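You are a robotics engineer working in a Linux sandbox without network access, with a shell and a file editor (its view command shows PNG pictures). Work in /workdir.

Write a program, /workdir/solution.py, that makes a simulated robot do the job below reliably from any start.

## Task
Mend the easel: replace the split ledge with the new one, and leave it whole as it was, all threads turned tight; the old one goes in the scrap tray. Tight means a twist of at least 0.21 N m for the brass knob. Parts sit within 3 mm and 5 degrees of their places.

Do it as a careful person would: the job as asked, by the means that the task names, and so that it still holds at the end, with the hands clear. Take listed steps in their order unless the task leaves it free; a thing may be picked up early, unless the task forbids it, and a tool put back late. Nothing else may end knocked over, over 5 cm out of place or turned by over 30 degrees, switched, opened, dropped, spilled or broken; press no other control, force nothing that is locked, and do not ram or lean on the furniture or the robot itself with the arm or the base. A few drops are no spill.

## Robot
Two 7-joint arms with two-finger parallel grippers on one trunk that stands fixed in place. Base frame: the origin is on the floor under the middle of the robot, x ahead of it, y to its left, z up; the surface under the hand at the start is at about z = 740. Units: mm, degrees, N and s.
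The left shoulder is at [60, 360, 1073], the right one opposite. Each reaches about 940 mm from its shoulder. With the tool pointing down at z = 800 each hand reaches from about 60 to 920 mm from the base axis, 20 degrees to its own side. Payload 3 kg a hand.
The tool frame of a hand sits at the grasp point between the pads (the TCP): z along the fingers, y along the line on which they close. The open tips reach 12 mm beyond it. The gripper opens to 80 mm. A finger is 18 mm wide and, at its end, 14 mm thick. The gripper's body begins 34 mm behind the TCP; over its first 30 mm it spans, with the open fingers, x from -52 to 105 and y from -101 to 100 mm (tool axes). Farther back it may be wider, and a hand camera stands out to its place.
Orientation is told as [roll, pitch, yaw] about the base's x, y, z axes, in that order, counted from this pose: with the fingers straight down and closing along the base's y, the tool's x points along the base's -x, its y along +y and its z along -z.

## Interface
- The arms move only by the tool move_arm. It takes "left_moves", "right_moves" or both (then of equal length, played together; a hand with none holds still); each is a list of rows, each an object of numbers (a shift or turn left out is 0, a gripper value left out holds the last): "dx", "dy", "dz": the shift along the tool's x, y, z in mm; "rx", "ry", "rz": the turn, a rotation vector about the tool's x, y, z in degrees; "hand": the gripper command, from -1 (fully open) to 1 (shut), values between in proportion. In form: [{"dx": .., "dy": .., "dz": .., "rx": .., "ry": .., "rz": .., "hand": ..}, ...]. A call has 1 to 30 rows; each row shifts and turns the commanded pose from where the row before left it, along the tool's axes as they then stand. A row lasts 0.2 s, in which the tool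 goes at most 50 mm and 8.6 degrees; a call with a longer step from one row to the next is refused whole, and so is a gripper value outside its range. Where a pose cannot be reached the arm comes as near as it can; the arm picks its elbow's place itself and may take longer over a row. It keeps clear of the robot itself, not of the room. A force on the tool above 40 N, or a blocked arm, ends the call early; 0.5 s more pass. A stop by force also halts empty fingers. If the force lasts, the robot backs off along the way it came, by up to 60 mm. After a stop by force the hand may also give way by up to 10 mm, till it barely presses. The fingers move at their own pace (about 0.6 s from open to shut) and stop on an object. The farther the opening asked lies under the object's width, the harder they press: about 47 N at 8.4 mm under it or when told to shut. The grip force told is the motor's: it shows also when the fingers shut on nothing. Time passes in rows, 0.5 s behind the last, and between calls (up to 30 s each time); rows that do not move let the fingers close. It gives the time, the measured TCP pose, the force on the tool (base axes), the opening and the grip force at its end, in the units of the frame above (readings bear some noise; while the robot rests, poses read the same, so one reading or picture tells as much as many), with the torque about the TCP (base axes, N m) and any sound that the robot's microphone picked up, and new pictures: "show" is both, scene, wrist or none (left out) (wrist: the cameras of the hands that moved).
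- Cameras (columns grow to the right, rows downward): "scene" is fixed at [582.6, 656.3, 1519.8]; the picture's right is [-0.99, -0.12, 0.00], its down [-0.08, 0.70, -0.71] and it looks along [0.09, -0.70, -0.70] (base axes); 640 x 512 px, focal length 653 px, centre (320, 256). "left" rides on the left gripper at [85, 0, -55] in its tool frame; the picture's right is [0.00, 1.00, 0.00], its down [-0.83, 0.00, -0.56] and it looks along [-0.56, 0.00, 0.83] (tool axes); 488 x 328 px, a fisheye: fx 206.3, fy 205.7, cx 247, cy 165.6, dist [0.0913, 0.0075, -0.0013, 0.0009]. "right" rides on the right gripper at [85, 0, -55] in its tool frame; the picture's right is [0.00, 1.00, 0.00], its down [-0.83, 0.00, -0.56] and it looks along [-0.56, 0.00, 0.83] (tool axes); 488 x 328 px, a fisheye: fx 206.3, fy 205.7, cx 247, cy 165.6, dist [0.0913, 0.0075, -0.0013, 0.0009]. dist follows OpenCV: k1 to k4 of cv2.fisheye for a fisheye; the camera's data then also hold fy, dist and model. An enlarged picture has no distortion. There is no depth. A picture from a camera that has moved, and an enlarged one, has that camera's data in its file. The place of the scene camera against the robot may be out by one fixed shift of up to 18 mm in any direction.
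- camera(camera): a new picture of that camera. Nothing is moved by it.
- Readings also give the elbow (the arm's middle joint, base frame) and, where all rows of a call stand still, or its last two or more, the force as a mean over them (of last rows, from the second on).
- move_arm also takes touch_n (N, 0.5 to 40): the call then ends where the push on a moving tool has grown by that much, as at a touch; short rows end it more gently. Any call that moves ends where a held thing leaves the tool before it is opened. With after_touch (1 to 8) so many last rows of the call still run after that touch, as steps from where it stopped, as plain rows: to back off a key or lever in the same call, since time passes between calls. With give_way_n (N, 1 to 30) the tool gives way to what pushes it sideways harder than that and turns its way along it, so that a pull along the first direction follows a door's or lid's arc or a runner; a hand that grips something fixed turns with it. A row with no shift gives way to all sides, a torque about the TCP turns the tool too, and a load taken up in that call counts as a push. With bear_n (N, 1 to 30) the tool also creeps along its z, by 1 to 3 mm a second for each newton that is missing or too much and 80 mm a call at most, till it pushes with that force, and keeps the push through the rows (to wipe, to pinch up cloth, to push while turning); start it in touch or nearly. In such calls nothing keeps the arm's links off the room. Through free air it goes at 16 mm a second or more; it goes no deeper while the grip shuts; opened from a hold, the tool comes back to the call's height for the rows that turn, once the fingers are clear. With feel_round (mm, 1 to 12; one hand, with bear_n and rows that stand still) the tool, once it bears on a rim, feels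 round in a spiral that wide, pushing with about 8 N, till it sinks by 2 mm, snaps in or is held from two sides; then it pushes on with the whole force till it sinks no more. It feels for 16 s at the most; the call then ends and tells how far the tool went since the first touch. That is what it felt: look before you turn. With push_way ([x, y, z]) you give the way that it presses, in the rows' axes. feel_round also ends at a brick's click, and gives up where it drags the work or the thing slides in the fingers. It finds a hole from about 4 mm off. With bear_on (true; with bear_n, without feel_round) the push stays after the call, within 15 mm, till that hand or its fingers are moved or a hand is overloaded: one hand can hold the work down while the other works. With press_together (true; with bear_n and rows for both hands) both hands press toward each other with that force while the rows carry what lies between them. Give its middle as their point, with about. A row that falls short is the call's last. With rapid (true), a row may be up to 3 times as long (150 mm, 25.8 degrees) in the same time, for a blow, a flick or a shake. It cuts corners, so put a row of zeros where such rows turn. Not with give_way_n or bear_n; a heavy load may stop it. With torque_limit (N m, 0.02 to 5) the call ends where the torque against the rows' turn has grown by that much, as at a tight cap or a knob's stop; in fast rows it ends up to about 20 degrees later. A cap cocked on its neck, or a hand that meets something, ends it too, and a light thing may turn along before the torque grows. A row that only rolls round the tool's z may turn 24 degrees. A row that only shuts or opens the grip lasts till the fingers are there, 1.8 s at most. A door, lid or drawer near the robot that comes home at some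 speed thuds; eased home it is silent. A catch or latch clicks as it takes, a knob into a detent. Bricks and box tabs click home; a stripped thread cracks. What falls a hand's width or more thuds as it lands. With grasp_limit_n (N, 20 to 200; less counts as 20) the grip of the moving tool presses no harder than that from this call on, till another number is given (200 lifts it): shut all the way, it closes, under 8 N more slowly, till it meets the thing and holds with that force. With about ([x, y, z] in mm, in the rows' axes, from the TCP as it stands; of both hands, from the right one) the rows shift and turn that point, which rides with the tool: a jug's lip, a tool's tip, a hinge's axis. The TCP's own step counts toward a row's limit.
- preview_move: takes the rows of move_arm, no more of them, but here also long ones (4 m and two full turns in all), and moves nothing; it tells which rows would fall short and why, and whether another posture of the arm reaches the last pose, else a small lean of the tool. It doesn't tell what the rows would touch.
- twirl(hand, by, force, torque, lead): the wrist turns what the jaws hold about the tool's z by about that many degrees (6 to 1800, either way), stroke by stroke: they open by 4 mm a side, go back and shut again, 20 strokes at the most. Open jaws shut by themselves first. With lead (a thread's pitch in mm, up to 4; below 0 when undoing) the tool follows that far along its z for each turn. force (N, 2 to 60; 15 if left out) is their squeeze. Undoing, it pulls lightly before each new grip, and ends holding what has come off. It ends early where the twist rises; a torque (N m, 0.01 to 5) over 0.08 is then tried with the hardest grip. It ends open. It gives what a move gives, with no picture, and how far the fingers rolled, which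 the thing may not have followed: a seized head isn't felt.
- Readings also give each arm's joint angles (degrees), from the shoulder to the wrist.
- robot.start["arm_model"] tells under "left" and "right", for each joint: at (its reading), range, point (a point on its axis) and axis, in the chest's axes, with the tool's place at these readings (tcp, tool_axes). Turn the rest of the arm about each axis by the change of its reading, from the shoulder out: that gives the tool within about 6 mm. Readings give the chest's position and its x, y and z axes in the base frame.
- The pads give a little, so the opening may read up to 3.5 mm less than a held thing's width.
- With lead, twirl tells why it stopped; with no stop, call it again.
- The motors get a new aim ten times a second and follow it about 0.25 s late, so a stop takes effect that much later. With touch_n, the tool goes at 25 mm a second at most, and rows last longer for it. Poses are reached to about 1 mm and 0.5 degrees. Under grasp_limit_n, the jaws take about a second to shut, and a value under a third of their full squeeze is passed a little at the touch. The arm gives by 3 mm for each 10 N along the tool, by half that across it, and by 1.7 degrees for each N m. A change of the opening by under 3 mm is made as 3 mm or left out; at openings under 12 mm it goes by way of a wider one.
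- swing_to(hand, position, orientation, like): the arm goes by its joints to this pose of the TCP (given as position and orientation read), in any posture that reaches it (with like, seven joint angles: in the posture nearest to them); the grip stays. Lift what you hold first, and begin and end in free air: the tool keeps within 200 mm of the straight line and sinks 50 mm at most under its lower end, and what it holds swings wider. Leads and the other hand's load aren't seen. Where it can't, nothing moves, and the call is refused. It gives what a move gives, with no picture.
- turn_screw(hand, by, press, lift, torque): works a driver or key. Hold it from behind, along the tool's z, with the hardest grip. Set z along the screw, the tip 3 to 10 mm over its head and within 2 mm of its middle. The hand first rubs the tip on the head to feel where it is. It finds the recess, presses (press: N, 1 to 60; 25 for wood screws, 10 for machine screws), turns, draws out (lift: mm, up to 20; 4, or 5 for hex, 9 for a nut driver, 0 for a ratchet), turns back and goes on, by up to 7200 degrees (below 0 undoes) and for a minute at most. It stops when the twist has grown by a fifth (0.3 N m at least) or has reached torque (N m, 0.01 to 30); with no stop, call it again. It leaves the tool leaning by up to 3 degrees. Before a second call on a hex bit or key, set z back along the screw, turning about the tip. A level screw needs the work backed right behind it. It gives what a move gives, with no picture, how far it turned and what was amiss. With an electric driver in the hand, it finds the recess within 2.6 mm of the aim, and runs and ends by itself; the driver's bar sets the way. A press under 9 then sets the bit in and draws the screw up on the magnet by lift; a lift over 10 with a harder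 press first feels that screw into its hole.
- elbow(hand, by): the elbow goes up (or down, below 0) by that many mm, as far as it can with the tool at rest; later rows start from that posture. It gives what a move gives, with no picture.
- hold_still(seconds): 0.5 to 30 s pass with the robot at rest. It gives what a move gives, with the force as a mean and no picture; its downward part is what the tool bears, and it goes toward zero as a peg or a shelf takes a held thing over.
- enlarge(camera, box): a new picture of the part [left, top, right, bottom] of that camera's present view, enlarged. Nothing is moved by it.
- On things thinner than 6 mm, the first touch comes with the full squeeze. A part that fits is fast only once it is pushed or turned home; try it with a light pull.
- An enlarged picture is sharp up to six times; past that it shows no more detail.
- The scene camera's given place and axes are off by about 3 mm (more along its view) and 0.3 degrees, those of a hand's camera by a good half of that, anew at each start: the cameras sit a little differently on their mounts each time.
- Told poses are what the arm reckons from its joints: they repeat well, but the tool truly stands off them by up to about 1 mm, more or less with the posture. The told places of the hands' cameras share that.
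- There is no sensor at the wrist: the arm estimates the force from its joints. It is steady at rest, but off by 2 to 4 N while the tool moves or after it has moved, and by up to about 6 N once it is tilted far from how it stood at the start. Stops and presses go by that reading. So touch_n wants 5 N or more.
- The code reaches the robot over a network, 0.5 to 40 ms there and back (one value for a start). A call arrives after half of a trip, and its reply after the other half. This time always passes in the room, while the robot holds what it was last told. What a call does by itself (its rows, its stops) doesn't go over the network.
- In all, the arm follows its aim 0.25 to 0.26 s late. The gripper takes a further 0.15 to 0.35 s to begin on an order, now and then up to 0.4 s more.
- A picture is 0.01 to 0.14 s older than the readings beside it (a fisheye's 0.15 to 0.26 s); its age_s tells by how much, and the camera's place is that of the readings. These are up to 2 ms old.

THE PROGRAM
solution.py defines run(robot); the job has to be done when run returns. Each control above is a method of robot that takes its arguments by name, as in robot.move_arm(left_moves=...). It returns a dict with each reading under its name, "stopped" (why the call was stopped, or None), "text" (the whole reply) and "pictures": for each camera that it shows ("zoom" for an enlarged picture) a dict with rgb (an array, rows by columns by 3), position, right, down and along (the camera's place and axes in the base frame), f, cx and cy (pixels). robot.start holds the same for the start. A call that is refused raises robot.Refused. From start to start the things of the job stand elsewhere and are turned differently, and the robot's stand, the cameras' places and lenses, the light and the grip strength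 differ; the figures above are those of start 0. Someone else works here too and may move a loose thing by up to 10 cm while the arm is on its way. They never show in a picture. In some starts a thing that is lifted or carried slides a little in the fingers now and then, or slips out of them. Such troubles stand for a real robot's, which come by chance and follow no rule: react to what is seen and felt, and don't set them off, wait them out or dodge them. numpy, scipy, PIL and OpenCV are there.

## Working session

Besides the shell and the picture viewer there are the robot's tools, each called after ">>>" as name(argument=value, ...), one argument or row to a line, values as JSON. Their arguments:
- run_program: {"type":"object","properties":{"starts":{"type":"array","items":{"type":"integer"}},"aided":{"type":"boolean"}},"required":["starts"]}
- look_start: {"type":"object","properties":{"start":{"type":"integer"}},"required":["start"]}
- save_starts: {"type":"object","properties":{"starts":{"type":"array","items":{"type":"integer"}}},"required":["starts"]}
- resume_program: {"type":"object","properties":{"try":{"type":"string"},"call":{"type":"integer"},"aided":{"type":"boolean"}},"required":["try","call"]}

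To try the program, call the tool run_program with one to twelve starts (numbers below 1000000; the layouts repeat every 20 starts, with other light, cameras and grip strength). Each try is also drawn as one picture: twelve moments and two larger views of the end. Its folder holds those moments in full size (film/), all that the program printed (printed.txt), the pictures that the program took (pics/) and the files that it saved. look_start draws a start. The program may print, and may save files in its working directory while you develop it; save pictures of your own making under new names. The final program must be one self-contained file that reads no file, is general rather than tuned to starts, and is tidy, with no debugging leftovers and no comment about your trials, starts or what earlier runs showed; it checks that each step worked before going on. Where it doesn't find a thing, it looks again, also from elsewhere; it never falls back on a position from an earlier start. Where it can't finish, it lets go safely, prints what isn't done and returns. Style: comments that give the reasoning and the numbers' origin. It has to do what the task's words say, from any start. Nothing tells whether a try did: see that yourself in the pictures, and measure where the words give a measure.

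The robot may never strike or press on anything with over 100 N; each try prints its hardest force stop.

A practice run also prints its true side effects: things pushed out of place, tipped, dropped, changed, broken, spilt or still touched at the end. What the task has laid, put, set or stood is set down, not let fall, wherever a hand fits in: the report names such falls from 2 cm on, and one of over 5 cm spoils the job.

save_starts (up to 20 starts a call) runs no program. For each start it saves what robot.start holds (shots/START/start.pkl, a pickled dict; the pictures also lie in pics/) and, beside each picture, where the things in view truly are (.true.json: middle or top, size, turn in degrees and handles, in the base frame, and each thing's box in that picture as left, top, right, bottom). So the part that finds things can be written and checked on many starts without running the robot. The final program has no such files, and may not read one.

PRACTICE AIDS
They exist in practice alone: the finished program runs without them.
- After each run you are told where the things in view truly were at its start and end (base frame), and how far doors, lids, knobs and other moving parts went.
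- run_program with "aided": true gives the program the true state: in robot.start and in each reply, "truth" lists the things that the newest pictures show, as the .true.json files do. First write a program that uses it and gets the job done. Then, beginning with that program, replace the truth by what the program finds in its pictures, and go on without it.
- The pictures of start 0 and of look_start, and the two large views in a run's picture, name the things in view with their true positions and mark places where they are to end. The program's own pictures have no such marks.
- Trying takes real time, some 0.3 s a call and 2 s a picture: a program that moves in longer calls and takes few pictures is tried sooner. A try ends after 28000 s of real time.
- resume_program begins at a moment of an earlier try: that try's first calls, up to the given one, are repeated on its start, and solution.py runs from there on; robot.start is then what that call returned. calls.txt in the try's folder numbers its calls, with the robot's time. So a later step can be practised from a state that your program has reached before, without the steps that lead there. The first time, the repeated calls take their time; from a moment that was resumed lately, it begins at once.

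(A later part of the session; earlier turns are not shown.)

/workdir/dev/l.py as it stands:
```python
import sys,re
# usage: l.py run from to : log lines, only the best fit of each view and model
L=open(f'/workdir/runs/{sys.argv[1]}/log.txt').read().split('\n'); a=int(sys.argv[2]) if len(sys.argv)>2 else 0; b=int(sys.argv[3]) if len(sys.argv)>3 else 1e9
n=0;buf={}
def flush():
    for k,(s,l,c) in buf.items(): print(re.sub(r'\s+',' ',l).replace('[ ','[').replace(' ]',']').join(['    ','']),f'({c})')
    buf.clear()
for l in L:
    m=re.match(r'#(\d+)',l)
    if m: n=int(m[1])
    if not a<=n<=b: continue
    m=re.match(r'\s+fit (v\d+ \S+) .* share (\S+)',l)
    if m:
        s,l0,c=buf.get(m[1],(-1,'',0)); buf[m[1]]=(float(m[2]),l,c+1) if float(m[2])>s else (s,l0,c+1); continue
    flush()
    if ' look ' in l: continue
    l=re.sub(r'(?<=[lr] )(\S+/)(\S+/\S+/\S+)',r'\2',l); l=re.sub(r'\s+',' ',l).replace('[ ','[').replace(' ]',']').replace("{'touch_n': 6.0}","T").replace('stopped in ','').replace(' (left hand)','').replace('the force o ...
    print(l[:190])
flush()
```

>>> run_program(
  starts=[4,24,1,2,3,6,7,8,9,10,12,13],
  aided=true,
)

```text
start 4: the program ran to its end; ended at 866 s after 458 calls; force stops 0; side effects: none; picture: runs/029_start4/film.png
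truly, at the start (base frame, mm): new ledge middle [721.0, 179.0, 760.0], turned 136.0 degrees; little canvas middle [703.0, -15.0, 844.0], turned -90.0 degrees; canvas holder middle [711.0, -15.0, 892.0], turned -90.0 degrees; crown bar middle [722.0, -15.0, 927.0], turned -90.0 degrees; brass knob middle [722.0, 40.0, 945.0], turned -90.0 degrees; brass knob middle [722.0, -70.0, 945.0], turned -90.0 degrees; split ledge middle [711.0, -15.0, 796.0], turned -90.0 degrees; easel scrap top [617.0, -250.0, 753.0], turned -90.0 degrees; scrap tray middle [617.0, -250.0, 763.0], turned -90.0 degrees
truly, at the end (base frame, mm): new ledge middle [710.0, -13.0, 796.0], turned -89.0 degrees; little canvas middle [702.0, -12.0, 844.0], turned -89.0 degrees; canvas holder middle [710.0, -12.0, 892.0], turned -89.0 degrees; crown bar middle [593.0, 54.0, 755.0], turned -89.0 degrees; brass knob middle [733.0, 366.0, 761.0], turned -20.0 degrees; brass knob middle [761.0, -236.0, 761.0], turned -168.0 degrees; split ledge middle [619.0, -250.0, 764.0], turned -90.0 degrees; easel scrap top [617.0, -250.0, 753.0], turned -90.0 degrees; easel foot middle [715.0, -12.0, 845.0], turned -89.0 degrees; repair job board middle [677.0, -15.0, 744.0], turned -90.0 degrees; scrap tray middle [617.0, -250.0, 763.0], turned -90.0 degrees; leaflet middle [1043.0, 94.0, 873.0], turned -99.0 degrees
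Trying again: the crown bar slipped out of the fingers.
Stopped, as the hand has no room at the crown bar. Not done: put on the crown bar; screw the left knob tight; screw the right knob tight; take the hand clear.
real 1201 cpu 161 calls 458 offs [1.5, 0.5, 0.5]

start 24: the program ran to its end; ended at 1400 s after 805 calls; force stops 0; side effects: none; picture: runs/029_start24/film.png
truly, at the start (base frame, mm): new ledge middle [721.0, 179.0, 760.0], turned 136.0 degrees; little canvas middle [703.0, -15.0, 844.0], turned -90.0 degrees; canvas holder middle [711.0, -15.0, 892.0], turned -90.0 degrees; crown bar middle [722.0, -15.0, 927.0], turned -90.0 degrees; brass knob middle [722.0, 40.0, 945.0], turned -90.0 degrees; brass knob middle [722.0, -70.0, 945.0], turned -90.0 degrees; split ledge middle [711.0, -15.0, 796.0], turned -90.0 degrees; easel scrap top [617.0, -250.0, 753.0], turned -90.0 degrees; scrap tray middle [617.0, -250.0, 763.0], turned -90.0 degrees
truly, at the end (base frame, mm): new ledge middle [721.0, -7.0, 796.0], turned -99.0 degrees; little canvas middle [713.0, -6.0, 844.0], turned -99.0 degrees; canvas holder middle [721.0, -7.0, 892.0], turned -99.0 degrees; crown bar middle [731.0, -9.0, 927.0], turned -99.0 degrees; brass knob middle [740.0, 46.0, 945.0], turned -68.0 degrees; brass knob middle [722.0, -63.0, 945.0], turned 149.0 degrees; split ledge middle [622.0, -252.0, 764.0], turned -90.0 degrees; easel scrap top [617.0, -251.0, 753.0], turned -90.0 degrees; scrap tray middle [617.0, -251.0, 763.0], turned -90.0 degrees; easel foot middle [726.0, -8.0, 845.0], turned -99.0 degrees; shirt tray middle [972.0, 505.0, 785.0], turned -90.0 degrees; yellow shirt middle [974.0, 509.0, 776.0], its own corners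 (two of the hem, then the upper outer ends) [[869.0, 494.0, 746.0], [957.0, 470.0, 746.0], [1043.0, 448.0, 752.0], [903.0, 566.0, 745.0]], the middle of its top edge [1075.0, 560.0, 752.0], 21% lying open; leaflet middle [1043.0, 94.0, 873.0], turned -99.0 degrees; repair job board middle [677.0, -16.0, 744.0], turned -90.0 degrees
twist
Trying again: the left knob missed its stud.
twist 0.17(24) 0.29(8) 0.31(8)
twist
Trying again: the right knob slipped out of the fingers.
twist 0.28(8) 0.35(8)
The easel is mended, and the split ledge lies in the scrap tray.
real 1835 cpu 208 calls 805 offs [0.4, 1.7, 0.5, 0.6]

start 1: the program ran to its end; ended at 362 s after 204 calls; force stops 2, the hardest at 40 N; side effects: none; picture: runs/029_start1/film.png
truly, at the start (base frame, mm): new ledge middle [662.0, 224.0, 760.0], turned -8.0 degrees; little canvas middle [653.0, 35.0, 844.0], turned -90.0 degrees; canvas holder middle [661.0, 35.0, 892.0], turned -90.0 degrees; crown bar middle [672.0, 35.0, 927.0], turned -90.0 degrees; brass knob middle [672.0, 90.0, 945.0], turned -90.0 degrees; brass knob middle [672.0, -20.0, 945.0], turned -90.0 degrees; split ledge middle [661.0, 35.0, 796.0], turned -90.0 degrees; easel scrap top [567.0, -200.0, 753.0], turned -90.0 degrees; easel foot middle [667.0, 35.0, 845.0], turned -90.0 degrees; repair job board middle [627.0, 35.0, 744.0], turned -90.0 degrees
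truly, at the end (base frame, mm): new ledge middle [622.0, 259.0, 760.0], turned -9.0 degrees; little canvas middle [653.0, 36.0, 844.0], turned -89.0 degrees; canvas holder middle [662.0, 36.0, 892.0], turned -89.0 degrees; crown bar middle [672.0, 37.0, 927.0], turned -89.0 degrees; brass knob middle [672.0, 92.0, 951.0], turned 88.0 degrees; brass knob middle [673.0, -18.0, 945.0], turned -89.0 degrees; split ledge middle [661.0, 37.0, 796.0], turned -89.0 degrees; easel scrap top [567.0, -200.0, 753.0], turned -90.0 degrees; yellow shirt middle [911.0, 526.0, 774.0], its own corners (two of the hem, then the upper outer ends) [[806.0, 508.0, 746.0], [896.0, 486.0, 746.0], [983.0, 468.0, 752.0], [839.0, 581.0, 745.0]], the middle of its top edge [1010.0, 583.0, 753.0], 21% lying open; shirt tray middle [911.0, 522.0, 785.0], turned -89.0 degrees; scrap tray middle [567.0, -200.0, 763.0], turned -90.0 degrees; easel foot middle [667.0, 37.0, 845.0], turned -89.0 degrees; leaflet middle [970.0, -56.0, 873.0], turned -73.0 degrees; repair job board middle [627.0, 35.0, 744.0], turned -90.0 degrees
DROP left knob off22 133
Trying again: the left knob slipped out of the fingers.
Trying again: the left arm stopped: stopped in row 11 (left hand): the force on the tool passed its limit at 40 N (the readings are from after the stop); the commanded pose is now the measured one.
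Trying again: the left arm stopped: stopped in row 13 (left hand): the force on the tool passed its limit at 40 N (the readings are from after the stop); the commanded pose is now the measured one.
Stopped, as the left knob wasn't found. Not done: take off the left knob; take off the right knob; take off the crown bar; take off the canvas holder; take off the canvas; lay the split ledge in the scrap tray; put on the new ledge; put on the canvas; put on the canvas holder; put on the crown bar; screw the left knob tight; screw the right knob tight; take the hand clear.
real 560 cpu 70 calls 204 offs None

start 2: the program ran to its end; ended at 1022 s after 520 calls; force stops 0; side effects: none; picture: runs/029_start2/film.png
truly, at the start (base frame, mm): new ledge middle [582.0, 265.0, 760.0], turned -30.0 degrees; little canvas middle [552.0, 35.0, 844.0], turned -90.0 degrees; canvas holder middle [561.0, 35.0, 892.0], turned -90.0 degrees; crown bar middle [572.0, 35.0, 927.0], turned -90.0 degrees; brass knob middle [572.0, 90.0, 945.0], turned -90.0 degrees; brass knob middle [572.0, -20.0, 945.0], turned -90.0 degrees; split ledge middle [561.0, 35.0, 796.0], turned -90.0 degrees; easel scrap top [467.0, -200.0, 753.0], turned -90.0 degrees; scrap tray middle [467.0, -200.0, 763.0], turned -90.0 degrees; leaflet middle [868.0, -21.0, 873.0], turned -81.0 degrees
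truly, at the end (base frame, mm): new ledge middle [563.0, 46.0, 796.0], turned -87.0 degrees; little canvas middle [555.0, 45.0, 844.0], turned -88.0 degrees; canvas holder middle [562.0, 46.0, 899.0], turned 92.0 degrees; crown bar middle [738.0, 51.0, 746.0], turned -83.0 degrees; brass knob middle [583.0, 415.0, 761.0], turned 167.0 degrees; brass knob middle [502.0, 415.0, 761.0], turned 171.0 degrees; split ledge middle [471.0, -201.0, 764.0], turned -90.0 degrees; easel scrap top [467.0, -199.0, 753.0], turned -90.0 degrees; scrap tray middle [467.0, -199.0, 763.0], turned -90.0 degrees; leaflet middle [868.0, -21.0, 873.0], turned -81.0 degrees; easel foot middle [569.0, 46.0, 845.0], turned -88.0 degrees; repair job board middle [527.0, 36.0, 744.0], turned -90.0 degrees
DROP left knob off6 126
Trying again: the right knob slipped out of the fingers.
DROP crown bar off6 247
Trying again: the crown bar slipped out of the fingers.
DROP canvas holder off6 318
Trying again: the canvas holder slipped out of the fingers.
DROP split ledge off6 388
Trying again: the split ledge slipped out of the fingers.
Trying again: the canvas holder slipped out of the fingers.
Trying again: the canvas holder was no longer where it had been seen.
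Stopped, as the hand has no room at the crown bar. Not done: put on the crown bar; screw the left knob tight; screw the right knob tight; take the hand clear.
real 1451 cpu 255 calls 520 offs [inf, 0.7, 0.3, 0.2, 0.5, 0.8]

start 3: the program ran to its end; ended at 637 s after 318 calls; force stops 0; side effects: none; picture: runs/029_start3/film.png
truly, at the start (base frame, mm): new ledge middle [751.0, 223.0, 760.0], turned -116.0 degrees; little canvas middle [653.0, 35.0, 844.0], turned -90.0 degrees; canvas holder middle [661.0, 35.0, 892.0], turned -90.0 degrees; crown bar middle [672.0, 35.0, 927.0], turned -90.0 degrees; brass knob middle [672.0, 90.0, 945.0], turned -90.0 degrees; brass knob middle [672.0, -20.0, 945.0], turned -90.0 degrees; split ledge middle [661.0, 35.0, 796.0], turned -90.0 degrees; easel scrap top [567.0, -200.0, 753.0], turned -90.0 degrees; scrap tray middle [567.0, -200.0, 763.0], turned -90.0 degrees
truly, at the end (base frame, mm): new ledge middle [751.0, 223.0, 760.0], turned -116.0 degrees; little canvas middle [651.0, 36.0, 844.0], turned -90.0 degrees; canvas holder middle [658.0, 35.0, 892.0], turned -90.0 degrees; crown bar middle [670.0, 34.0, 927.0], turned -90.0 degrees; brass knob middle [682.0, 417.0, 761.0], turned -24.0 degrees; brass knob middle [601.0, 416.0, 761.0], turned 171.0 degrees; split ledge middle [659.0, 35.0, 796.0], turned -90.0 degrees; easel scrap top [567.0, -200.0, 753.0], turned -90.0 degrees; scrap tray middle [567.0, -200.0, 763.0], turned -90.0 degrees; leaflet middle [976.0, -19.0, 873.0], turned -97.0 degrees; easel foot middle [665.0, 35.0, 845.0], turned -90.0 degrees; repair job board middle [627.0, 35.0, 744.0], turned -90.0 degrees
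DROP crown bar off22 255
Trying again: the crown bar slipped out of the fingers.
DROP canvas holder off22 287
Trying again: the canvas holder slipped out of the fingers.
Stopped, as the easel wasn't found. Not done: take off the canvas; lay the split ledge in the scrap tray; put on the new ledge; put on the canvas; put on the canvas holder; put on the crown bar; screw the left knob tight; screw the right knob tight; take the hand clear.
real 1008 cpu 162 calls 318 offs None

start 6: the program ran to its end; ended at 572 s after 314 calls; force stops 0; side effects: none; picture: runs/029_start6/film.png
truly, at the start (base frame, mm): new ledge middle [666.0, 206.0, 760.0], turned 137.0 degrees; little canvas middle [553.0, -15.0, 844.0], turned -90.0 degrees; canvas holder middle [561.0, -15.0, 892.0], turned -90.0 degrees; crown bar middle [572.0, -15.0, 927.0], turned -90.0 degrees; brass knob middle [572.0, 40.0, 945.0], turned -90.0 degrees; brass knob middle [572.0, -70.0, 945.0], turned -90.0 degrees; split ledge middle [561.0, -15.0, 796.0], turned -90.0 degrees; easel scrap top [467.0, -250.0, 753.0], turned -90.0 degrees
truly, at the end (base frame, mm): new ledge middle [666.0, 206.0, 760.0], turned 137.0 degrees; little canvas middle [552.0, -16.0, 848.0], turned -90.0 degrees; canvas holder middle [422.0, 315.0, 756.0], turned -90.0 degrees; crown bar middle [413.0, 146.0, 755.0], turned -90.0 degrees; brass knob middle [582.0, 366.0, 761.0], turned 171.0 degrees; brass knob middle [502.0, 366.0, 761.0], turned -3.0 degrees; split ledge middle [560.0, -15.0, 796.0], turned -89.0 degrees; easel scrap top [467.0, -250.0, 753.0], turned -90.0 degrees; easel foot middle [566.0, -15.0, 845.0], turned -89.0 degrees; repair job board middle [527.0, -15.0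, 744.0], turned -90.0 degrees; shirt tray middle [822.0, 505.0, 785.0], turned -90.0 degrees; yellow shirt middle [824.0, 509.0, 776.0], its own corners (two of the hem, then the upper outer ends) [[719.0, 494.0, 746.0], [807.0, 469.0, 746.0], [893.0, 448.0, 752.0], [753.0, 565.0, 745.0]], the middle of its top edge [925.0, 560.0, 752.0], 21% lying open; scrap tray middle [467.0, -250.0, 763.0], turned -90.0 degrees; leaflet middle [899.0, -54.0, 873.0], turned -88.0 degrees
DROP canvas off22 292
Trying again: the canvas slipped out of the fingers.
Stopped, as the hand has no room at the split ledge. Not done: lay the split ledge in the scrap tray; put on the new ledge; put on the canvas; put on the canvas holder; put on the crown bar; screw the left knob tight; screw the right knob tight; take the hand clear.
real 783 cpu 87 calls 314 offs None

start 7: the program ran to its end; ended at 1483 s after 907 calls; force stops 0; side effects: easel split was dropped, not set down; picture: runs/029_start7/film.png
truly, at the start (base frame, mm): new ledge middle [578.0, 267.0, 760.0], turned 139.0 degrees; little canvas middle [503.0, 35.0, 844.0], turned -90.0 degrees; canvas holder middle [511.0, 35.0, 892.0], turned -90.0 degrees; crown bar middle [522.0, 35.0, 927.0], turned -90.0 degrees; brass knob middle [522.0, 90.0, 945.0], turned -90.0 degrees; brass knob middle [522.0, -20.0, 945.0], turned -90.0 degrees; split ledge middle [511.0, 35.0, 796.0], turned -90.0 degrees; easel scrap top [417.0, -200.0, 753.0], turned -90.0 degrees
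truly, at the end (base frame, mm): new ledge middle [508.0, 33.0, 796.0], turned -93.0 degrees; little canvas middle [500.0, 33.0, 844.0], turned -93.0 degrees; canvas holder middle [508.0, 33.0, 892.0], turned -93.0 degrees; crown bar middle [519.0, 31.0, 927.0], turned -94.0 degrees; brass knob middle [522.0, 87.0, 945.0], turned 130.0 degrees; brass knob middle [515.0, -23.0, 945.0], turned 138.0 degrees; split ledge middle [428.0, -195.0, 764.0], turned -89.0 degrees; easel scrap top [417.0, -201.0, 753.0], turned -90.0 degrees; scrap tray middle [417.0, -201.0, 763.0], turned -90.0 degrees; easel foot middle [514.0, 32.0, 845.0], turned -93.0 degrees; shirt tray middle [772.0, 555.0, 785.0], turned -90.0 degrees; yellow shirt middle [774.0, 559.0, 776.0], its own corners (two of the hem, then the upper outer ends) [[669.0, 544.0, 746.0], [758.0, 519.0, 746.0], [843.0, 498.0, 752.0], [703.0, 615.0, 745.0]], the middle of its top edge [875.0, 609.0, 752.0], 21% lying open; repair job board middle [477.0, 34.0, 744.0], turned -90.0 degrees; leaflet middle [829.0, 75.0, 873.0], turned -94.0 degrees
DROP canvas holder over 264
Trying again: the canvas holder slipped out of the fingers.
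DROP canvas over 286
Trying again: the canvas slipped out of the fingers.
DROP split ledge tray 322
Trying again: the split ledge slipped out of the fingers.
twist 0.05(24) 0.02(24) 0.09(24) 0.34(8) 0.33(8)
twist 0.03(24) -0.00(24) 0.10(24) 0.28(8) 0.42(8)
The easel is mended, and the split ledge lies in the scrap tray.
real 1873 cpu 187 calls 907 offs [0.3, 0.4, 1.5, 0.5]

start 8: the program ran to its end; ended at 943 s after 496 calls; force stops 0; side effects: none; picture: runs/029_start8/film.png
truly, at the start (base frame, mm): new ledge middle [703.0, 201.0, 760.0], turned -170.0 degrees; little canvas middle [653.0, 35.0, 844.0], turned -90.0 degrees; canvas holder middle [661.0, 35.0, 892.0], turned -90.0 degrees; crown bar middle [672.0, 35.0, 927.0], turned -90.0 degrees; brass knob middle [672.0, 90.0, 945.0], turned -90.0 degrees; brass knob middle [672.0, -20.0, 945.0], turned -90.0 degrees; split ledge middle [661.0, 35.0, 796.0], turned -90.0 degrees; easel scrap top [567.0, -200.0, 753.0], turned -90.0 degrees
truly, at the end (base frame, mm): new ledge middle [663.0, 39.0, 796.0], turned -91.0 degrees; little canvas middle [573.0, 32.0, 794.0], turned -90.0 degrees; canvas holder middle [521.0, 365.0, 756.0], turned -90.0 degrees; crown bar middle [512.0, 195.0, 755.0], turned -90.0 degrees; brass knob middle [683.0, 416.0, 761.0], turned -27.0 degrees; brass knob middle [602.0, 415.0, 761.0], turned 168.0 degrees; split ledge middle [571.0, -202.0, 764.0], turned -90.0 degrees; easel scrap top [567.0, -201.0, 753.0], turned -90.0 degrees; easel foot middle [669.0, 39.0, 845.0], turned -90.0 degrees; repair job board middle [627.0, 34.0, 744.0], turned -90.0 degrees; scrap tray middle [567.0, -201.0, 763.0], turned -90.0 degrees; leaflet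 middle [945.0, 100.0, 873.0], turned -90.0 degrees
DROP new ledge station 356
Trying again: the new ledge slipped out of the fingers.
DROP canvas station 427
Trying again: the canvas slipped out of the fingers.
Trying again: the canvas was no longer where it had been seen.
Trying again: the canvas was no longer where it had been seen.
Trying again: the canvas didn't show in its place.
Trying again: the canvas was no longer where it had been seen.
Stopped, as the canvas was no longer where it had been seen. Not done: put on the canvas; put on the canvas holder; put on the crown bar; screw the left knob tight; screw the right knob tight; take the hand clear.
real 1329 cpu 220 calls 496 offs [inf, 0.0, 3.0, 2.9, 3.0, inf, 3.2, 3.0, 2.8]

start 9: the program ran to its end; ended at 1430 s after 876 calls; force stops 0; side effects: none; picture: runs/029_start9/film.png
truly, at the start (base frame, mm): new ledge middle [623.0, 250.0, 760.0], turned -45.0 degrees; little canvas middle [503.0, 35.0, 844.0], turned -90.0 degrees; canvas holder middle [511.0, 35.0, 892.0], turned -90.0 degrees; crown bar middle [522.0, 35.0, 927.0], turned -90.0 degrees; brass knob middle [522.0, 90.0, 945.0], turned -90.0 degrees; brass knob middle [522.0, -20.0, 945.0], turned -90.0 degrees; split ledge middle [511.0, 35.0, 796.0], turned -90.0 degrees; easel scrap top [417.0, -200.0, 753.0], turned -90.0 degrees; scrap tray middle [417.0, -200.0, 763.0], turned -90.0 degrees; easel foot middle [517.0, 35.0, 845.0], turned -90.0 degrees; repair job board middle [477.0, 35.0, 744.0], turned -90.0 degrees
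truly, at the end (base frame, mm): new ledge middle [508.0, 38.0, 796.0], turned -92.0 degrees; little canvas middle [499.0, 39.0, 844.0], turned -92.0 degrees; canvas holder middle [508.0, 38.0, 892.0], turned -92.0 degrees; crown bar middle [518.0, 37.0, 927.0], turned -92.0 degrees; brass knob middle [520.0, 92.0, 945.0], turned 133.0 degrees; brass knob middle [516.0, -18.0, 945.0], turned -41.0 degrees; split ledge middle [420.0, -200.0, 764.0], turned -90.0 degrees; easel scrap top [417.0, -199.0, 753.0], turned -90.0 degrees; scrap tray middle [417.0, -199.0, 763.0], turned -90.0 degrees; easel foot middle [513.0, 37.0, 845.0], turned -92.0 degrees; shirt tray middle [772.0, 555.0, 785.0], turned -90.0 degrees; yellow shirt middle [774.0, 559.0, 776.0], its own corners (two of the hem, then the upper outer ends) [[669.0, 544.0, 746.0], [758.0, 519.0, 746.0], [843.0, 498.0, 752.0], [703.0, 615.0, 745.0]], the middle of its top edge [875.0, 609.0, 752.0], 21% lying open; repair job board middle [477.0, 36.0, 744.0], turned -90.0 degrees; leaflet middle [857.0, -35.0, 873.0], turned -104.0 degrees
DROP new ledge above 354
Trying again: the new ledge slipped out of the fingers.
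DROP canvas holder above 404
Trying again: the canvas holder slipped out of the fingers.
Trying again: something was in the way to the crown bar.
DROP crown bar above 459
Trying again: the crown bar slipped out of the fingers.
twist -0.09(24) 0.14(24) 0.30(8) 0.22(14)
twist -0.08(24) 0.18(24) 0.42(8) 0.38(8)
The easel is mended, and the split ledge lies in the scrap tray.
real 1853 cpu 174 calls 876 offs [0.2, 0.4, 1.9, 1.4, 0.4, 0.1, 0.0]

start 10: the program ran to its end; ended at 889 s after 496 calls; force stops 2, the hardest at 40 N; side effects: shirt tray was pushed out of place; picture: runs/029_start10/film.png
truly, at the start (base frame, mm): new ledge middle [674.0, 201.0, 760.0], turned -80.0 degrees; little canvas middle [553.0, -15.0, 844.0], turned -90.0 degrees; canvas holder middle [561.0, -15.0, 892.0], turned -90.0 degrees; crown bar middle [572.0, -15.0, 927.0], turned -90.0 degrees; brass knob middle [572.0, 40.0, 945.0], turned -90.0 degrees; brass knob middle [572.0, -70.0, 945.0], turned -90.0 degrees; split ledge middle [561.0, -15.0, 796.0], turned -90.0 degrees; easel scrap top [467.0, -250.0, 753.0], turned -90.0 degrees; scrap tray middle [467.0, -250.0, 763.0], turned -90.0 degrees; easel foot middle [567.0, -15.0, 845.0], turned -90.0 degrees; repair job board middle [527.0, -15.0, 744.0], turned -90.0 degrees
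truly, at the end (base frame, mm): new ledge middle [563.0, -15.0, 796.0], turned -90.0 degrees; little canvas middle [554.0, -16.0, 844.0], turned -90.0 degrees; canvas holder middle [563.0, -16.0, 892.0], turned -89.0 degrees; crown bar middle [574.0, -16.0, 927.0], turned -90.0 degrees; brass knob middle [609.0, 293.0, 761.0], turned 152.0 degrees; brass knob middle [574.0, -70.0, 951.0], turned -88.0 degrees; split ledge middle [471.0, -249.0, 764.0], turned -89.0 degrees; easel scrap top [467.0, -250.0, 753.0], turned -90.0 degrees; scrap tray middle [467.0, -250.0, 763.0], turned -90.0 degrees; yellow shirt middle [811.0, 393.0, 769.0], its own corners (two of the hem, then the upper outer ends) [[706.0, 373.0, 746.0], [797.0, 350.0, 746.0], [887.0, 338.0, 751.0], [741.0, 448.0, 745.0]], the middle of its top edge [911.0, 453.0, 753.0], 22% lying open; shirt tray middle [814.0, 391.0, 785.0], turned -91.0 degrees; easel foot middle [569.0, -15.0, 845.0], turned -90.0 degrees; repair job board middle [527.0, -15.0, 744.0], turned -90.0 degrees; leaflet middle [880.0, -55.0, 873.0], turned -97.0 degrees
DROP right knob off22 225
Trying again: the right knob slipped out of the fingers.
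DROP canvas above 382
Trying again: the canvas slipped out of the fingers.
twist
Trying again: the left arm stopped: stopped in row 11 (left hand): the force on the tool passed its limit at 40 N (the readings are from after the stop); the commanded pose is now the measured one.
twist
Trying again: the left arm stopped: stopped in row 11 (left hand): the force on the tool passed its limit at 40 N (the readings are from after the stop); the commanded pose is now the measured one.
twist
Stopped, as the left knob wasn't found. Not done: screw the left knob tight; screw the right knob tight; take the hand clear.
real 1234 cpu 138 calls 496 offs [0.4, 0.8, 0.6, 0.3, 0.2]

start 12: the program ran to its end; ended at 1015 s after 566 calls; force stops 0; side effects: none; picture: runs/029_start12/film.png
truly, at the start (base frame, mm): new ledge middle [708.0, 229.0, 760.0], turned -152.0 degrees; little canvas middle [603.0, 35.0, 844.0], turned -90.0 degrees; canvas holder middle [611.0, 35.0, 892.0], turned -90.0 degrees; crown bar middle [622.0, 35.0, 927.0], turned -90.0 degrees; brass knob middle [622.0, 90.0, 945.0], turned -90.0 degrees; brass knob middle [622.0, -20.0, 945.0], turned -90.0 degrees; split ledge middle [611.0, 35.0, 796.0], turned -90.0 degrees; easel scrap top [517.0, -200.0, 753.0], turned -90.0 degrees
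truly, at the end (base frame, mm): new ledge middle [611.0, 35.0, 796.0], turned -89.0 degrees; little canvas middle [603.0, 35.0, 844.0], turned -89.0 degrees; canvas holder middle [611.0, 35.0, 892.0], turned -89.0 degrees; crown bar middle [622.0, 35.0, 927.0], turned -89.0 degrees; brass knob middle [539.0, 85.0, 762.0], turned 140.0 degrees; brass knob middle [553.0, 416.0, 761.0], turned -9.0 degrees; split ledge middle [520.0, -201.0, 764.0], turned -90.0 degrees; easel scrap top [517.0, -199.0, 753.0], turned -90.0 degrees; scrap tray middle [517.0, -199.0, 763.0], turned -90.0 degrees; easel foot middle [616.0, 35.0, 845.0], turned -89.0 degrees; repair job board middle [577.0, 36.0, 744.0], turned -90.0 degrees; leaflet middle [961.0, 58.0, 873.0], turned -91.0 degrees
DROP left knob station 455
twist
Trying again: the left knob slipped out of the fingers.
twist
Trying again: the left knob was no longer where it had been seen.
twist
Trying again: something was in the way to the left knob.
twist
Trying again: the left knob was no longer where it had been seen.
twist
Trying again: something was in the way to the left knob.
twist
Stopped, as the left knob wasn't found. Not done: screw the left knob tight; screw the right knob tight; take the hand clear.
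real 1369 cpu 176 calls 566 offs [0.3, 0.6, 0.6, 0.6, inf]

start 13: the program ran to its end; ended at 1443 s after 888 calls; force stops 0; side effects: none; picture: runs/029_start13/film.png
truly, at the start (base frame, mm): new ledge middle [701.0, 208.0, 760.0], turned 38.0 degrees; little canvas middle [653.0, -15.0, 844.0], turned -90.0 degrees; canvas holder middle [661.0, -15.0, 892.0], turned -90.0 degrees; crown bar middle [672.0, -15.0, 927.0], turned -90.0 degrees; brass knob middle [672.0, 40.0, 945.0], turned -90.0 degrees; brass knob middle [672.0, -70.0, 945.0], turned -90.0 degrees; split ledge middle [661.0, -15.0, 796.0], turned -90.0 degrees; easel scrap top [567.0, -250.0, 753.0], turned -90.0 degrees; scrap tray middle [567.0, -250.0, 763.0], turned -90.0 degrees
truly, at the end (base frame, mm): new ledge middle [664.0, -11.0, 796.0], turned -90.0 degrees; little canvas middle [656.0, -12.0, 844.0], turned -91.0 degrees; canvas holder middle [663.0, -11.0, 892.0], turned -91.0 degrees; crown bar middle [674.0, -11.0, 927.0], turned -91.0 degrees; brass knob middle [674.0, 44.0, 945.0], turned -60.0 degrees; brass knob middle [674.0, -65.0, 945.0], turned 138.0 degrees; split ledge middle [571.0, -255.0, 764.0], turned -90.0 degrees; easel scrap top [567.0, -252.0, 753.0], turned -90.0 degrees; scrap tray middle [567.0, -252.0, 763.0], turned -90.0 degrees; easel foot middle [669.0, -10.0, 845.0], turned -91.0 degrees; shirt tray middle [922.0, 505.0, 785.0], turned -90.0 degrees; yellow shirt middle [924.0, 509.0, 776.0], its own corners (two of the hem, then the upper outer ends) [[819.0, 494.0, 746.0], [907.0, 469.0, 746.0], [993.0, 448.0, 752.0], [853.0, 566.0, 745.0]], the middle of its top edge [1025.0, 560.0, 752.0], 21% lying open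; leaflet middle [974.0, -104.0, 873.0], turned -98.0 degrees; repair job board middle [627.0, -17.0, 744.0], turned -90.0 degrees
Trying again: the crown bar was no longer where it had been seen.
DROP left knob above 461
twist
Trying again: the left knob missed its stud.
twist -0.03(24) 0.15(24) 0.29(8) 0.44(8)
DROP right knob above 682
twist
Trying again: the right knob missed its stud.
twist -0.05(24) 0.16(24) 0.33(8) 0.29(8)
The easel is mended, and the split ledge lies in the scrap tray.
real 1818 cpu 156 calls 888 offs [0.2, 1.6, 0.6, 0.1]
```

```bash
cd /workdir; echo 4; python3 dev/l.py 029_start4 440 460 | cut -c1-160; echo 2; python3 dev/l.py 029_start2 205 232 | cut -c1-150
```

```text
4
#440 843s l travel/_move/move [562.2 146.9 974.4] [-0.1 -0.1 -90.4] F[0.4 -1. -0.4] Tz -0.05 w66.2 g0.1 q7 -65 
#441 845s l travel/_move/move [561.5 145.7 832.] [0.1 0.3 -90.9] F[-1.5 -1.8 -2.1] Tz -0.03 w66.2 g0.1 q7 -58 
     fit v442 CROWN [561.1 145.57 749.02] [-0.35 -0.16 -0.55] share 0.84 moved [-0.05 -0.24 0.45] (3)
 ends v442 CROWN 0.69
#443 846s l pick/reach_round/set_fingers [561.6 145.8 832.2] [0.2 0.3 -90.9] F[-1.3 -1.8 -2.1] Tz -0.03 w42.2 g0.1 q7 -58 
#444 847s l travel/_move/move [561. 145.9 811.7] [0.2 -0.4 -90.4] F[-2.1 -1.2 -0.6] Tz 0.19 w42.2 g0.0 q7 -57 
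#445 850s l feel_to/_move/move T [561.4 145.1 769.8] [0.2 -0.4 -90.4] F[-0.2 -3. -1.1] Tz 0.05 w42.2 g0.1 q7 -55 
#446 852s l feel_to/_move/move T [560.8 145.9 762.7] [0.2 -0.4 -90.4] F[-0.4 -0.8 -0.8] Tz -0.06 w42.2 g0.2 q7 -55 
     fit v447 CROWN [561.2 146.06 749.21] [-0.35 -0.16 -0.71] share 0.79 moved [0.1 0.49 0.19] (3)
 ends v447 CROWN 0.70
#448 854s l pick/clasp/set_fingers [560.8 146. 762.7] [0.2 -0.4 -90.8] F[0. -1.2 -0.3] Tz -0.06 w23.0 g40.1 q7 -55 
#449 855s l rise/_move/move [561.2 145.6 813.3] [0.2 -0.4 -90.7] F[-1. -0.2 -1.7] Tz 0.06 w23.0 g40.2 q7 -57 
#450 856s l travel/_move/move [561.3 146.1 929.4] [0.2 -0.4 -90.8] F[-0.4 -2.9 -1.7] Tz -0.07 w23.0 g39.9 q7 -64 
#451 858s l travel/_move/move [605.7 21.4 965.1] [-0.2 -0.2 -88.3] F[0.6 -2.1 -1.3] Tz 0.13 w0.0 g31.0 q7 -50 STOP row 5: the held thing left the tool; the comm
!! put_on Setback('the crown bar slipped out of the fingers')
#452 859s l back_off/set_fingers [605.7 21.6 965.2] [-0.2 -0.2 -88.3] F[0.5 -2.1 -0.7] Tz 0.11 w18.0 g0.1 q7 -50 
== put_on crown bar
#453 861s l travel/_move/move [605.3 21.5 1048.5] [0. -0.3 -90.1] F[0.5 -1.5 -1.4] Tz -0.01 w18.0 g0.2 q7 -53 
     fit v454 CROWN [670.37 -0.66 748.85] [-3.52 -3.36 1.69] share 0.86 moved [-0.24 -1.29 -0.25] (10)
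#455 865s l travel/_move/move [670.3 -0.5 937.5] [0.1 0.4 -88.2] F[0.5 0. -1.] Tz 0.07 w18.0 g0.0 q7 -49 
     fit v456 CROWN [671.29 0.18 748.76] [-3.64 -3.19 1.37] share 0.88 moved [0.91 0.84 -0.09] (3)
 ends v456 CROWN 0.90
#457 866s l travel/_move/move [671.4 0.5 937.4] [-0.2 0. -88.7] F[0.4 -0.9 -1.1] Tz 0.07 w18.0 g0.1 q7 -50 
     fit v458 CROWN [670.57 -1.29 746.] [-3.49 -3.32 1.52] share 1.00 moved [-0.09 -0. 0.] (3)
 ends v458 CROWN 0.92
!! put_on GiveUp('the hand has no room at the crown bar')

2
     fit v205 KNOB [575.68 -8.6 938.28] [0. 0. -79.8] share 0.93 moved [-0.16 0.06 0.46] (3)
 ends v205 KNOB 0.92
#206 365s l take_off/unscrew/begin_stroke [575.1 -7.3 957.7] [-0.1 -0.3 -170.1] F[-0.4 -0.8 -0.5] Tz 0.16 w46.2 g0.0 q7 -127 
#207 366s l take_off/unscrew/set_fingers [574.9 -8.9 957.7] [-0.1 -0.2 -170.2] F[1.9 -3.2 -0.1] Tz 0.14 w27.4 g17.2 q7 -127 
#208 370s l take_off/unscrew/roll [574.6 -9.2 958.3] [-0.2 0.1 9.9] F[-2.4 -6.1 0.3] Tz 0.05 w27.4 g17.6 q7 45 
#209 371s l unscrew/clasp/set_fingers [574.6 -9.3 958.2] [-0.1 0.1 10.] F[-0.7 -6.2 0.2] Tz 0.05 w26.9 g34.2 q7 46 
#210 372s l take_off/unscrew/comes_off [574.7 -8.6 958.5] [-0.1 0.2 10.1] F[-1.3 -4.5 -3.8] Tz 0.08 w26.9 g34.8 q7 46 
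#211 373s l take_off/unscrew/comes_off [574.6 -9. 958.1] [0. 0.1 10.1] F[-0.6 -6. 0.1] Tz 0.13 w26.9 g35.4 q7 46 
#212 375s l unscrew/begin_stroke/set_fingers [574.6 -9. 958.1] [0. 0.1 10.2] F[-0.5 -0.7 -0.4] Tz 0.13 w46.0 g0.1 q7 46 
#213 378s l unscrew/begin_stroke/roll [574.4 -7. 957.5] [-0.1 -0.3 -170.8] F[-1.3 -1. 0.2] Tz 0.14 w46.0 g0.0 q7 -127 
     fit v214 KNOB [576.2 -8.95 938.81] [0. 0. -80.1] share 0.93 moved [0.53 -0.36 0.53] (3)
 ends v214 KNOB 0.90
#215 379s l take_off/unscrew/begin_stroke [575.5 -7.7 958.2] [-0.1 -0.3 -170.8] F[-1.7 -0.4 -0.4] Tz 0.24 w46.0 g0.0 q7 -127 
#216 380s l take_off/unscrew/set_fingers [575.2 -9.3 957.9] [-0.1 -0.3 -170.8] F[-1.7 -3.7 0.9] Tz 0.2 w27.4 g16.7 q7 -127 
#217 384s l take_off/unscrew/roll [575.1 -9.2 958.4] [-0.2 0.1 9.4] F[-1.7 -3. 1.8] Tz 0.05 w27.4 g17.8 q7 45 
#218 385s l unscrew/clasp/set_fingers [575.2 -9.2 958.4] [-0.2 0.1 9.6] F[-1.9 -3. 2.1] Tz 0.06 w26.9 g34.8 q7 46 
#219 386s l take_off/unscrew/comes_off [575.3 -8.6 959.1] [-0.3 0.1 9.7] F[-0.7 -3.7 -2.3] Tz 0.1 w26.9 g34.5 q7 46 
#220 387s l take_off/unscrew/comes_off [575.5 -8.9 958.8] [-0.1 0.1 9.5] F[-0.9 -3.5 -0.2] Tz 0.17 w26.9 g35.4 q7 46 
#221 389s l unscrew/begin_stroke/set_fingers [575.6 -8.9 958.8] [-0.1 0.1 9.7] F[-1.4 0.9 -0.1] Tz 0.14 w46.0 g0.0 q7 46 
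#222 392s l unscrew/begin_stroke/roll [575.6 -7.9 958.6] [-0.1 -0.3 -171.6] F[-1.1 -0.4 1.] Tz 0.15 w46.0 g0.1 q7 -127 
     fit v223 KNOB [576.18 -8.83 939.45] [0. 0. -80.8] share 0.94 moved [-0.02 0.12 0.64] (3)
 ends v223 KNOB 0.90
#224 394s l take_off/unscrew/begin_stroke [575.6 -8. 958.7] [-0.1 -0.3 -171.5] F[-1.1 -0.5 1.1] Tz 0.15 w46.0 g0.0 q7 -127 
#225 395s l take_off/unscrew/set_fingers [575.4 -9. 957.3] [0. -0.3 -171.6] F[0.6 -3.8 0.7] Tz 0.13 w27.4 g16.7 q7 -127 
#226 398s l take_off/unscrew/roll [575.3 -8.6 958.1] [-0.2 0.1 8.5] F[-2. -3.7 0.1] Tz 0.13 w27.4 g18.0 q7 45 
#227 399s l unscrew/clasp/set_fingers [575.1 -8.5 958.1] [-0.3 0.1 8.8] F[-0.1 -4.7 1.5] Tz 0.1 w26.9 g34.9 q7 45 
#228 400s l take_off/unscrew/comes_off [575.5 -8.4 959.7] [-0.3 0.1 8.8] F[-1.6 -5.7 -1.4] Tz 0.04 w26.9 g35.3 q7 45 
#229 402s l take_off/unscrew/comes_off [575.6 -6.9 966.9] [-0.2 0.1 8.5] F[-0.6 -1.4 -1.6] Tz 0.0 w27.8 g0.3 q7 45 
#230 403s l feel_to/_move/move T [575.6 -6.9 967.7] [-0.2 0.1 8.5] F[-0.2 -0.9 -1.7] Tz 0.0 w26.9 g34.7 q7 45 
#231 404s l rise/_move/move [575.5 -8.1 983.] [-0.2 0.1 8.5] F[-1.2 0.2 -0.1] Tz 0.0 w26.9 g34.3 q7 45 
== park left
#232 408s l travel/_move/move [503.1 416.2 984.4] [0. 0.2 -89.9] F[-0.6 -1.8 0.3] Tz 0.12 w26.9 g34.2 q7 -94 
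```

```bash
cd /workdir && echo 2; python3 dev/l.py 029_start2 462 520 | cut -c1-150
```

```text
2
#462 882s l feel_to/_move/move T [553.2 54.6 890.6] [0.2 -0.9 -87.9] F[-1.8 -0.2 0.8] Tz 0.08 w15.6 g36.0 q7 -57 
#463 883s l feel_to/_move/move T [553.1 54.7 881.3] [0.2 -0.9 -87.9] F[-0.2 -1.2 0.6] Tz 0.26 w15.6 g36.6 q7 -57 
#464 884s l feel_to/_move/move T [552.7 54.1 873.4] [-0.2 -0.7 -87.6] F[0.2 -0.1 1.3] Tz 0.11 w15.6 g36.1 q7 -57 
#465 886s l feel_to/_move/move T [554.3 53.8 868.8] [-0.2 -0.2 -88.] F[-0.2 -0.5 1.] Tz 0.21 w15.6 g36.6 q7 -56 STOP row 7: touch; the commanded pose 
#466 888s l feel_to/_move/move T [554.2 53.7 868.8] [0. -0.2 -87.9] F[-1.7 -0.9 -0.9] Tz 0.1 w15.6 g36.1 q7 -56 STOP row 5: touch; the commanded pose 
#467 889s l lower_onto_seat/let_go/set_fingers [554.2 53.7 868.7] [0. -0.2 -87.9] F[-1.7 -0.8 -1.] Tz 0.1 w33.6 g0.1 q7 -56 
#468 890s l rise/_move/move [553.9 53.7 928.2] [0. -0.2 -87.9] F[-0.7 -0.6 -0.5] Tz 0.03 w33.6 g0.1 q7 -56 
== check_seat left canvas
#469 892s l travel/_move/move [544.5 44.7 1014.6] [0. -0.2 -87.9] F[-0.7 -1. -0.8] Tz 0.02 w33.6 g0.1 q7 -55 
     fit v470 EASEL [574.65 46.85 749.5] [0. 0. 2.13] share 0.63 moved [0.61 0.36 0.] (3)
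     fit v470 CANVAS [555.37 45.7 799.5] [0. 0. 2.03] share 0.75 moved [0.21 -0.43 0.] (1)
 off 0.4731691417352217
== put_on canvas holder
#471 901s l travel/_move/move [420.5 365.3 976.1] [0.1 0.2 -90.2] F[-0.2 -0.4 0.4] Tz 0.07 w33.6 g0.1 q7 -83 
#472 903s l travel/_move/move [421.1 365.4 838.8] [0. 0.2 -90.2] F[-0.7 -1. 0.4] Tz 0.21 w33.6 g0.0 q7 -90 
     fit v473 HOLDER [431.88 364.93 752.29] [0.23 9.76 -0.38] share 0.93 moved [-0.52 -0.25 0.97] (3)
 ends v473 HOLDER 0.83
#474 904s l pick/reach_round/set_fingers [421.1 365.4 838.9] [0. 0.2 -90.2] F[-0.6 -1.1 0.4] Tz 0.21 w65.5 g0.2 q7 -90 
#475 906s l travel/_move/move [423.6 364.8 818.8] [-9.8 0. -90.1] F[-0.2 -0.5 0.7] Tz 0.09 w65.5 g0.1 q7 -94 
#476 908s l feel_to/_move/move T [424.1 364.9 779.9] [-9.8 0. -90.6] F[0.6 -0.4 1.1] Tz 0.09 w65.5 g0.0 q7 -99 
#477 910s l feel_to/_move/move T [424.1 364.7 770.4] [-10. 0.5 -90.1] F[-1.9 -0.2 1.5] Tz 0.24 w65.5 g0.0 q7 -99 
     fit v478 HOLDER [432.23 364.81 751.38] [0.23 9.76 -0.39] share 0.92 moved [0.05 2.19 1.99] (3)
 ends v478 HOLDER 0.80
#479 912s l pick/clasp/set_fingers [423.9 364.6 770.5] [-10. 0.5 -90.1] F[-1. -0.2 1.1] Tz 0.12 w47.4 g36.0 q7 -99 
#480 913s l rise/_move/move [423.2 365.2 821.4] [-9.8 0.5 -90.2] F[-0.7 -0.6 -1.5] Tz 0.16 w47.4 g35.3 q7 -93 
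#481 915s l travel/_move/move [423.7 364.7 934.6] [-9.8 0.6 -90.2] F[-0.3 -0.4 -0.7] Tz 0.08 w31.5 g0.1 q7 -86 STOP row 5: the held thing left the too
!! put_on Setback('the canvas holder slipped out of the fingers')
== put_on canvas holder
#482 917s l travel/_move/move [431.8 365.9 1049.3] [-0.2 0.2 -90.1] F[0.1 -0.5 0.7] Tz 0.03 w0.0 g25.5 q7 -83 
     fit v483 HOLDER [466.45 361.26 751.6] [13. 2.66 -156.4] share 0.67 moved [-1.12 0.12 0.] (10)
#484 926s l travel/_move/move [476.1 365.1 844.9] [-0.2 -0.1 -66.7] F[-1.6 -0.8 0.6] Tz 0.16 w0.0 g25.4 q7 -71 
     fit v485 HOLDER [468.01 358.93 753.17] [10.2 -2.5 -155.95] share 0.75 moved [-0.11 -0.07 1.56] (3)
 ends v485 HOLDER 0.77
#486 928s l travel/_move/move [478.1 363.2 840.1] [0.3 -0.1 -66.8] F[-0.8 -0.2 -0.4] Tz 0.22 w0.0 g25.8 q7 -71 
     fit v487 HOLDER [467.61 360.31 754.65] [11.29 -3.09 -155.64] share 0.75 moved [-0.4 1.38 1.49] (3)
 ends v487 HOLDER 0.70
#488 929s l pick/reach_round/set_fingers [478.1 363.2 840.2] [0.3 -0.1 -66.4] F[-0.3 -0.1 -0.3] Tz 0.28 w65.5 g0.0 q7 -70 
#489 930s l travel/_move/move [475.4 364.7 818.2] [7.6 -4.1 -66.3] F[-1.9 -0.2 1.3] Tz 0.14 w65.5 g0.1 q7 -82 
#490 933s l feel_to/_move/move T [475.2 365. 781.2] [7.6 -3.5 -66.3] F[-1.6 -0.9 1.2] Tz 0.17 w65.5 g0.0 q7 -84 
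#491 935s l feel_to/_move/move T [474.8 365.3 773.3] [7.1 -4. -66.3] F[-0.4 -0.2 1.8] Tz 0.2 w65.5 g0.0 q7 -85 
     fit v492 HOLDER [468.08 358.9 751.53] [11.28 -3.05 -155.29] share 0.48 moved [2.47 -0.41 -3.13] (5)
!! put_on Setback('the canvas holder was no longer where it had been seen')
#493 946s l rise/_move/move [474.5 364.8 817.4] [7.1 -4. -66.2] F[-0.7 -0.4 -0.5] Tz 0.01 w65.5 g0.0 q7 -81 
== put_on canvas holder
#494 952s l travel/_move/move [478. 364.7 841.6] [-0.1 0. 113.9] F[-0.9 -0.4 -0.3] Tz 0.07 w65.5 g0.1 q7 86 
     fit v495 HOLDER [466.41 358.11 752.1] [0.27 -2.77 -156.41] share 0.77 moved [-2.21 0.8 -2.56] (5)
 ends v495 HOLDER 0.86
#496 966s l pick/reach_round/set_fingers [477.9 364.7 841.6] [-0.1 0. 113.8] F[-0.7 -0.5 -0.2] Tz 0.07 w65.5 g0.0 q7 86 
#497 967s l travel/_move/move [476.3 363.1 811.7] [0.3 2.2 113.3] F[-1.3 -0.5 0.] Tz 0.3 w65.5 g0.0 q7 76 
#498 969s l feel_to/_move/move T [476. 363.5 777.9] [0.3 1.7 113.8] F[-1.3 -2.1 1.9] Tz 0.12 w65.5 g0.1 q7 70 
#499 971s l feel_to/_move/move T [475.8 363.6 768.8] [-0.1 2.1 113.5] F[-0.3 -0.1 1.1] Tz 0.2 w65.5 g0.1 q7 66 
     fit v500 HOLDER [466.79 358.56 751.95] [0.28 -2.76 -156.12] share 0.61 moved [0.38 0.46 -0.15] (5)
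 ends v500 HOLDER 0.66
#501 976s l reach_round/_move/move T [477.3 362.8 768.7] [0.4 2.1 114.] F[-0.7 -0.4 0.7] Tz 0.1 w65.5 g0.1 q7 68 
#502 978s l pick/clasp/set_fingers [477.3 362.8 768.7] [0.5 2.1 114.] F[-0.1 -0.3 0.6] Tz 0.13 w47.4 g36.3 q7 68 
#503 979s l rise/_move/move [476.6 363.1 825.4] [0.5 2.1 114.] F[0.8 -0.7 -0.5] Tz 0.12 w47.4 g36.4 q7 80 
#504 981s l travel/_move/move [476.8 361.4 981.1] [0.5 2.1 114.1] F[-1.2 -0.7 -1.1] Tz 0.0 w47.4 g36.4 q7 87 
#505 987s l travel/_move/move [473.4 43.7 987.6] [0. 0.1 -88.1] F[-0.7 0.7 0.9] Tz 0.19 w47.1 g34.7 q7 -45 
     fit v506 EASEL [574.23 46.38 749.5] [0. 0. 2.17] share 0.51 moved [-0.42 -0.46 0.] (3)
     fit v506 RODS [573.95 46.47 749.5] [0. 0. 2.37] share 0.54 moved [-0.28 0.09 0.] (1)
== see_load left
     fit v507 HOLDER [485.22 42.17 966.7] [0.03 0. 1.9] share 0.61 moved [0.8 -0.98 0.87] (37)
 ends v507 HOLDER 0.75
 in hand [-1.94 0.76 3.9] [0. -0.07 -0.]
#508 996s l travel/_move/move [562.4 48.7 983.8] [0. 0.1 -87.4] F[-1.5 -1.9 0.6] Tz 0.23 w47.1 g35.3 q7 -36 
#509 998s l feel_to/_move/move T [562.1 47.5 968.8] [-0.1 0.1 -88.] F[-0.4 -1.1 0.8] Tz 0.24 w47.1 g35.2 q7 -33 
#510 1002s l feel_to/_move/move T [562.2 48.1 936.5] [0. 0.1 -87.5] F[-1.5 -1.1 -0.6] Tz 0.31 w47.1 g35.1 q7 -31 
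#511 1004s l feel_to/_move/move T [562.2 47.9 916.3] [0. 0.1 -87.5] F[0.2 0. 2.1] Tz 0.22 w47.1 g35.0 q7 -28 
#512 1006s l feel_to/_move/move T [562.6 48. 909.6] [0.1 0.1 -87.6] F[-0.2 -0.7 2.6] Tz 0.3 w47.1 g34.7 q7 -28 STOP row 8: touch; the commanded pose n
#513 1008s l feel_to/_move/move T [562.7 48. 909.6] [0.1 0.1 -87.6] F[-0.6 -0.8 1.1] Tz 0.32 w47.1 g35.7 q7 -28 STOP row 5: touch; the commanded pose 
#514 1009s l lower_onto_seat/let_go/set_fingers [562.7 48. 909.6] [0.1 0.1 -87.6] F[-0.7 -0.8 0.2] Tz 0.31 w66.0 g0.0 q7 -28 
#515 1010s l rise/_move/move [562.3 47.9 937.5] [0.1 0.1 -87.6] F[-1.4 -0.3 -0.6] Tz -0.01 w66.0 g0.0 q7 -29 
== check_seat left canvas holder
#516 1012s l travel/_move/move [543.7 45. 1015.1] [0.1 0.1 -87.6] F[-0.2 -0.6 -0.9] Tz -0.03 w66.0 g0.1 q7 -32 
     fit v517 EASEL [573.42 46.38 749.5] [0. 0. 2.29] share 0.54 moved [-0.54 -0.09 0.] (3)
     fit v517 HOLDER [573.96 45.84 889.5] [0. 0. 1.44] share 0.63 moved [0.54 -0.54 0.] (1)
 off 0.7669139847840073
== put_on crown bar
#518 1021s l travel/_move/move [763.7 102.5 956.8] [-0.1 0.1 -80.8] F[-0.6 -0.9 0.9] Tz 0.18 w66.0 g0.1 q7 -38 
     fit v519 CROWN [763.44 101.56 749.11] [-3.19 -0.23 9.26] share 0.96 moved [0.47 -0.68 -0.04] (3)
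 ends v519 CROWN 0.93
!! put_on GiveUp('the hand has no room at the crown bar')
#520 1022s l rise/_move/move [763.5 102.1 960.3] [0. 0.1 -80.8] F[-1.2 -0.5 -0.8] Tz 0.01 w66.0 g0.1 q7 -38 
```

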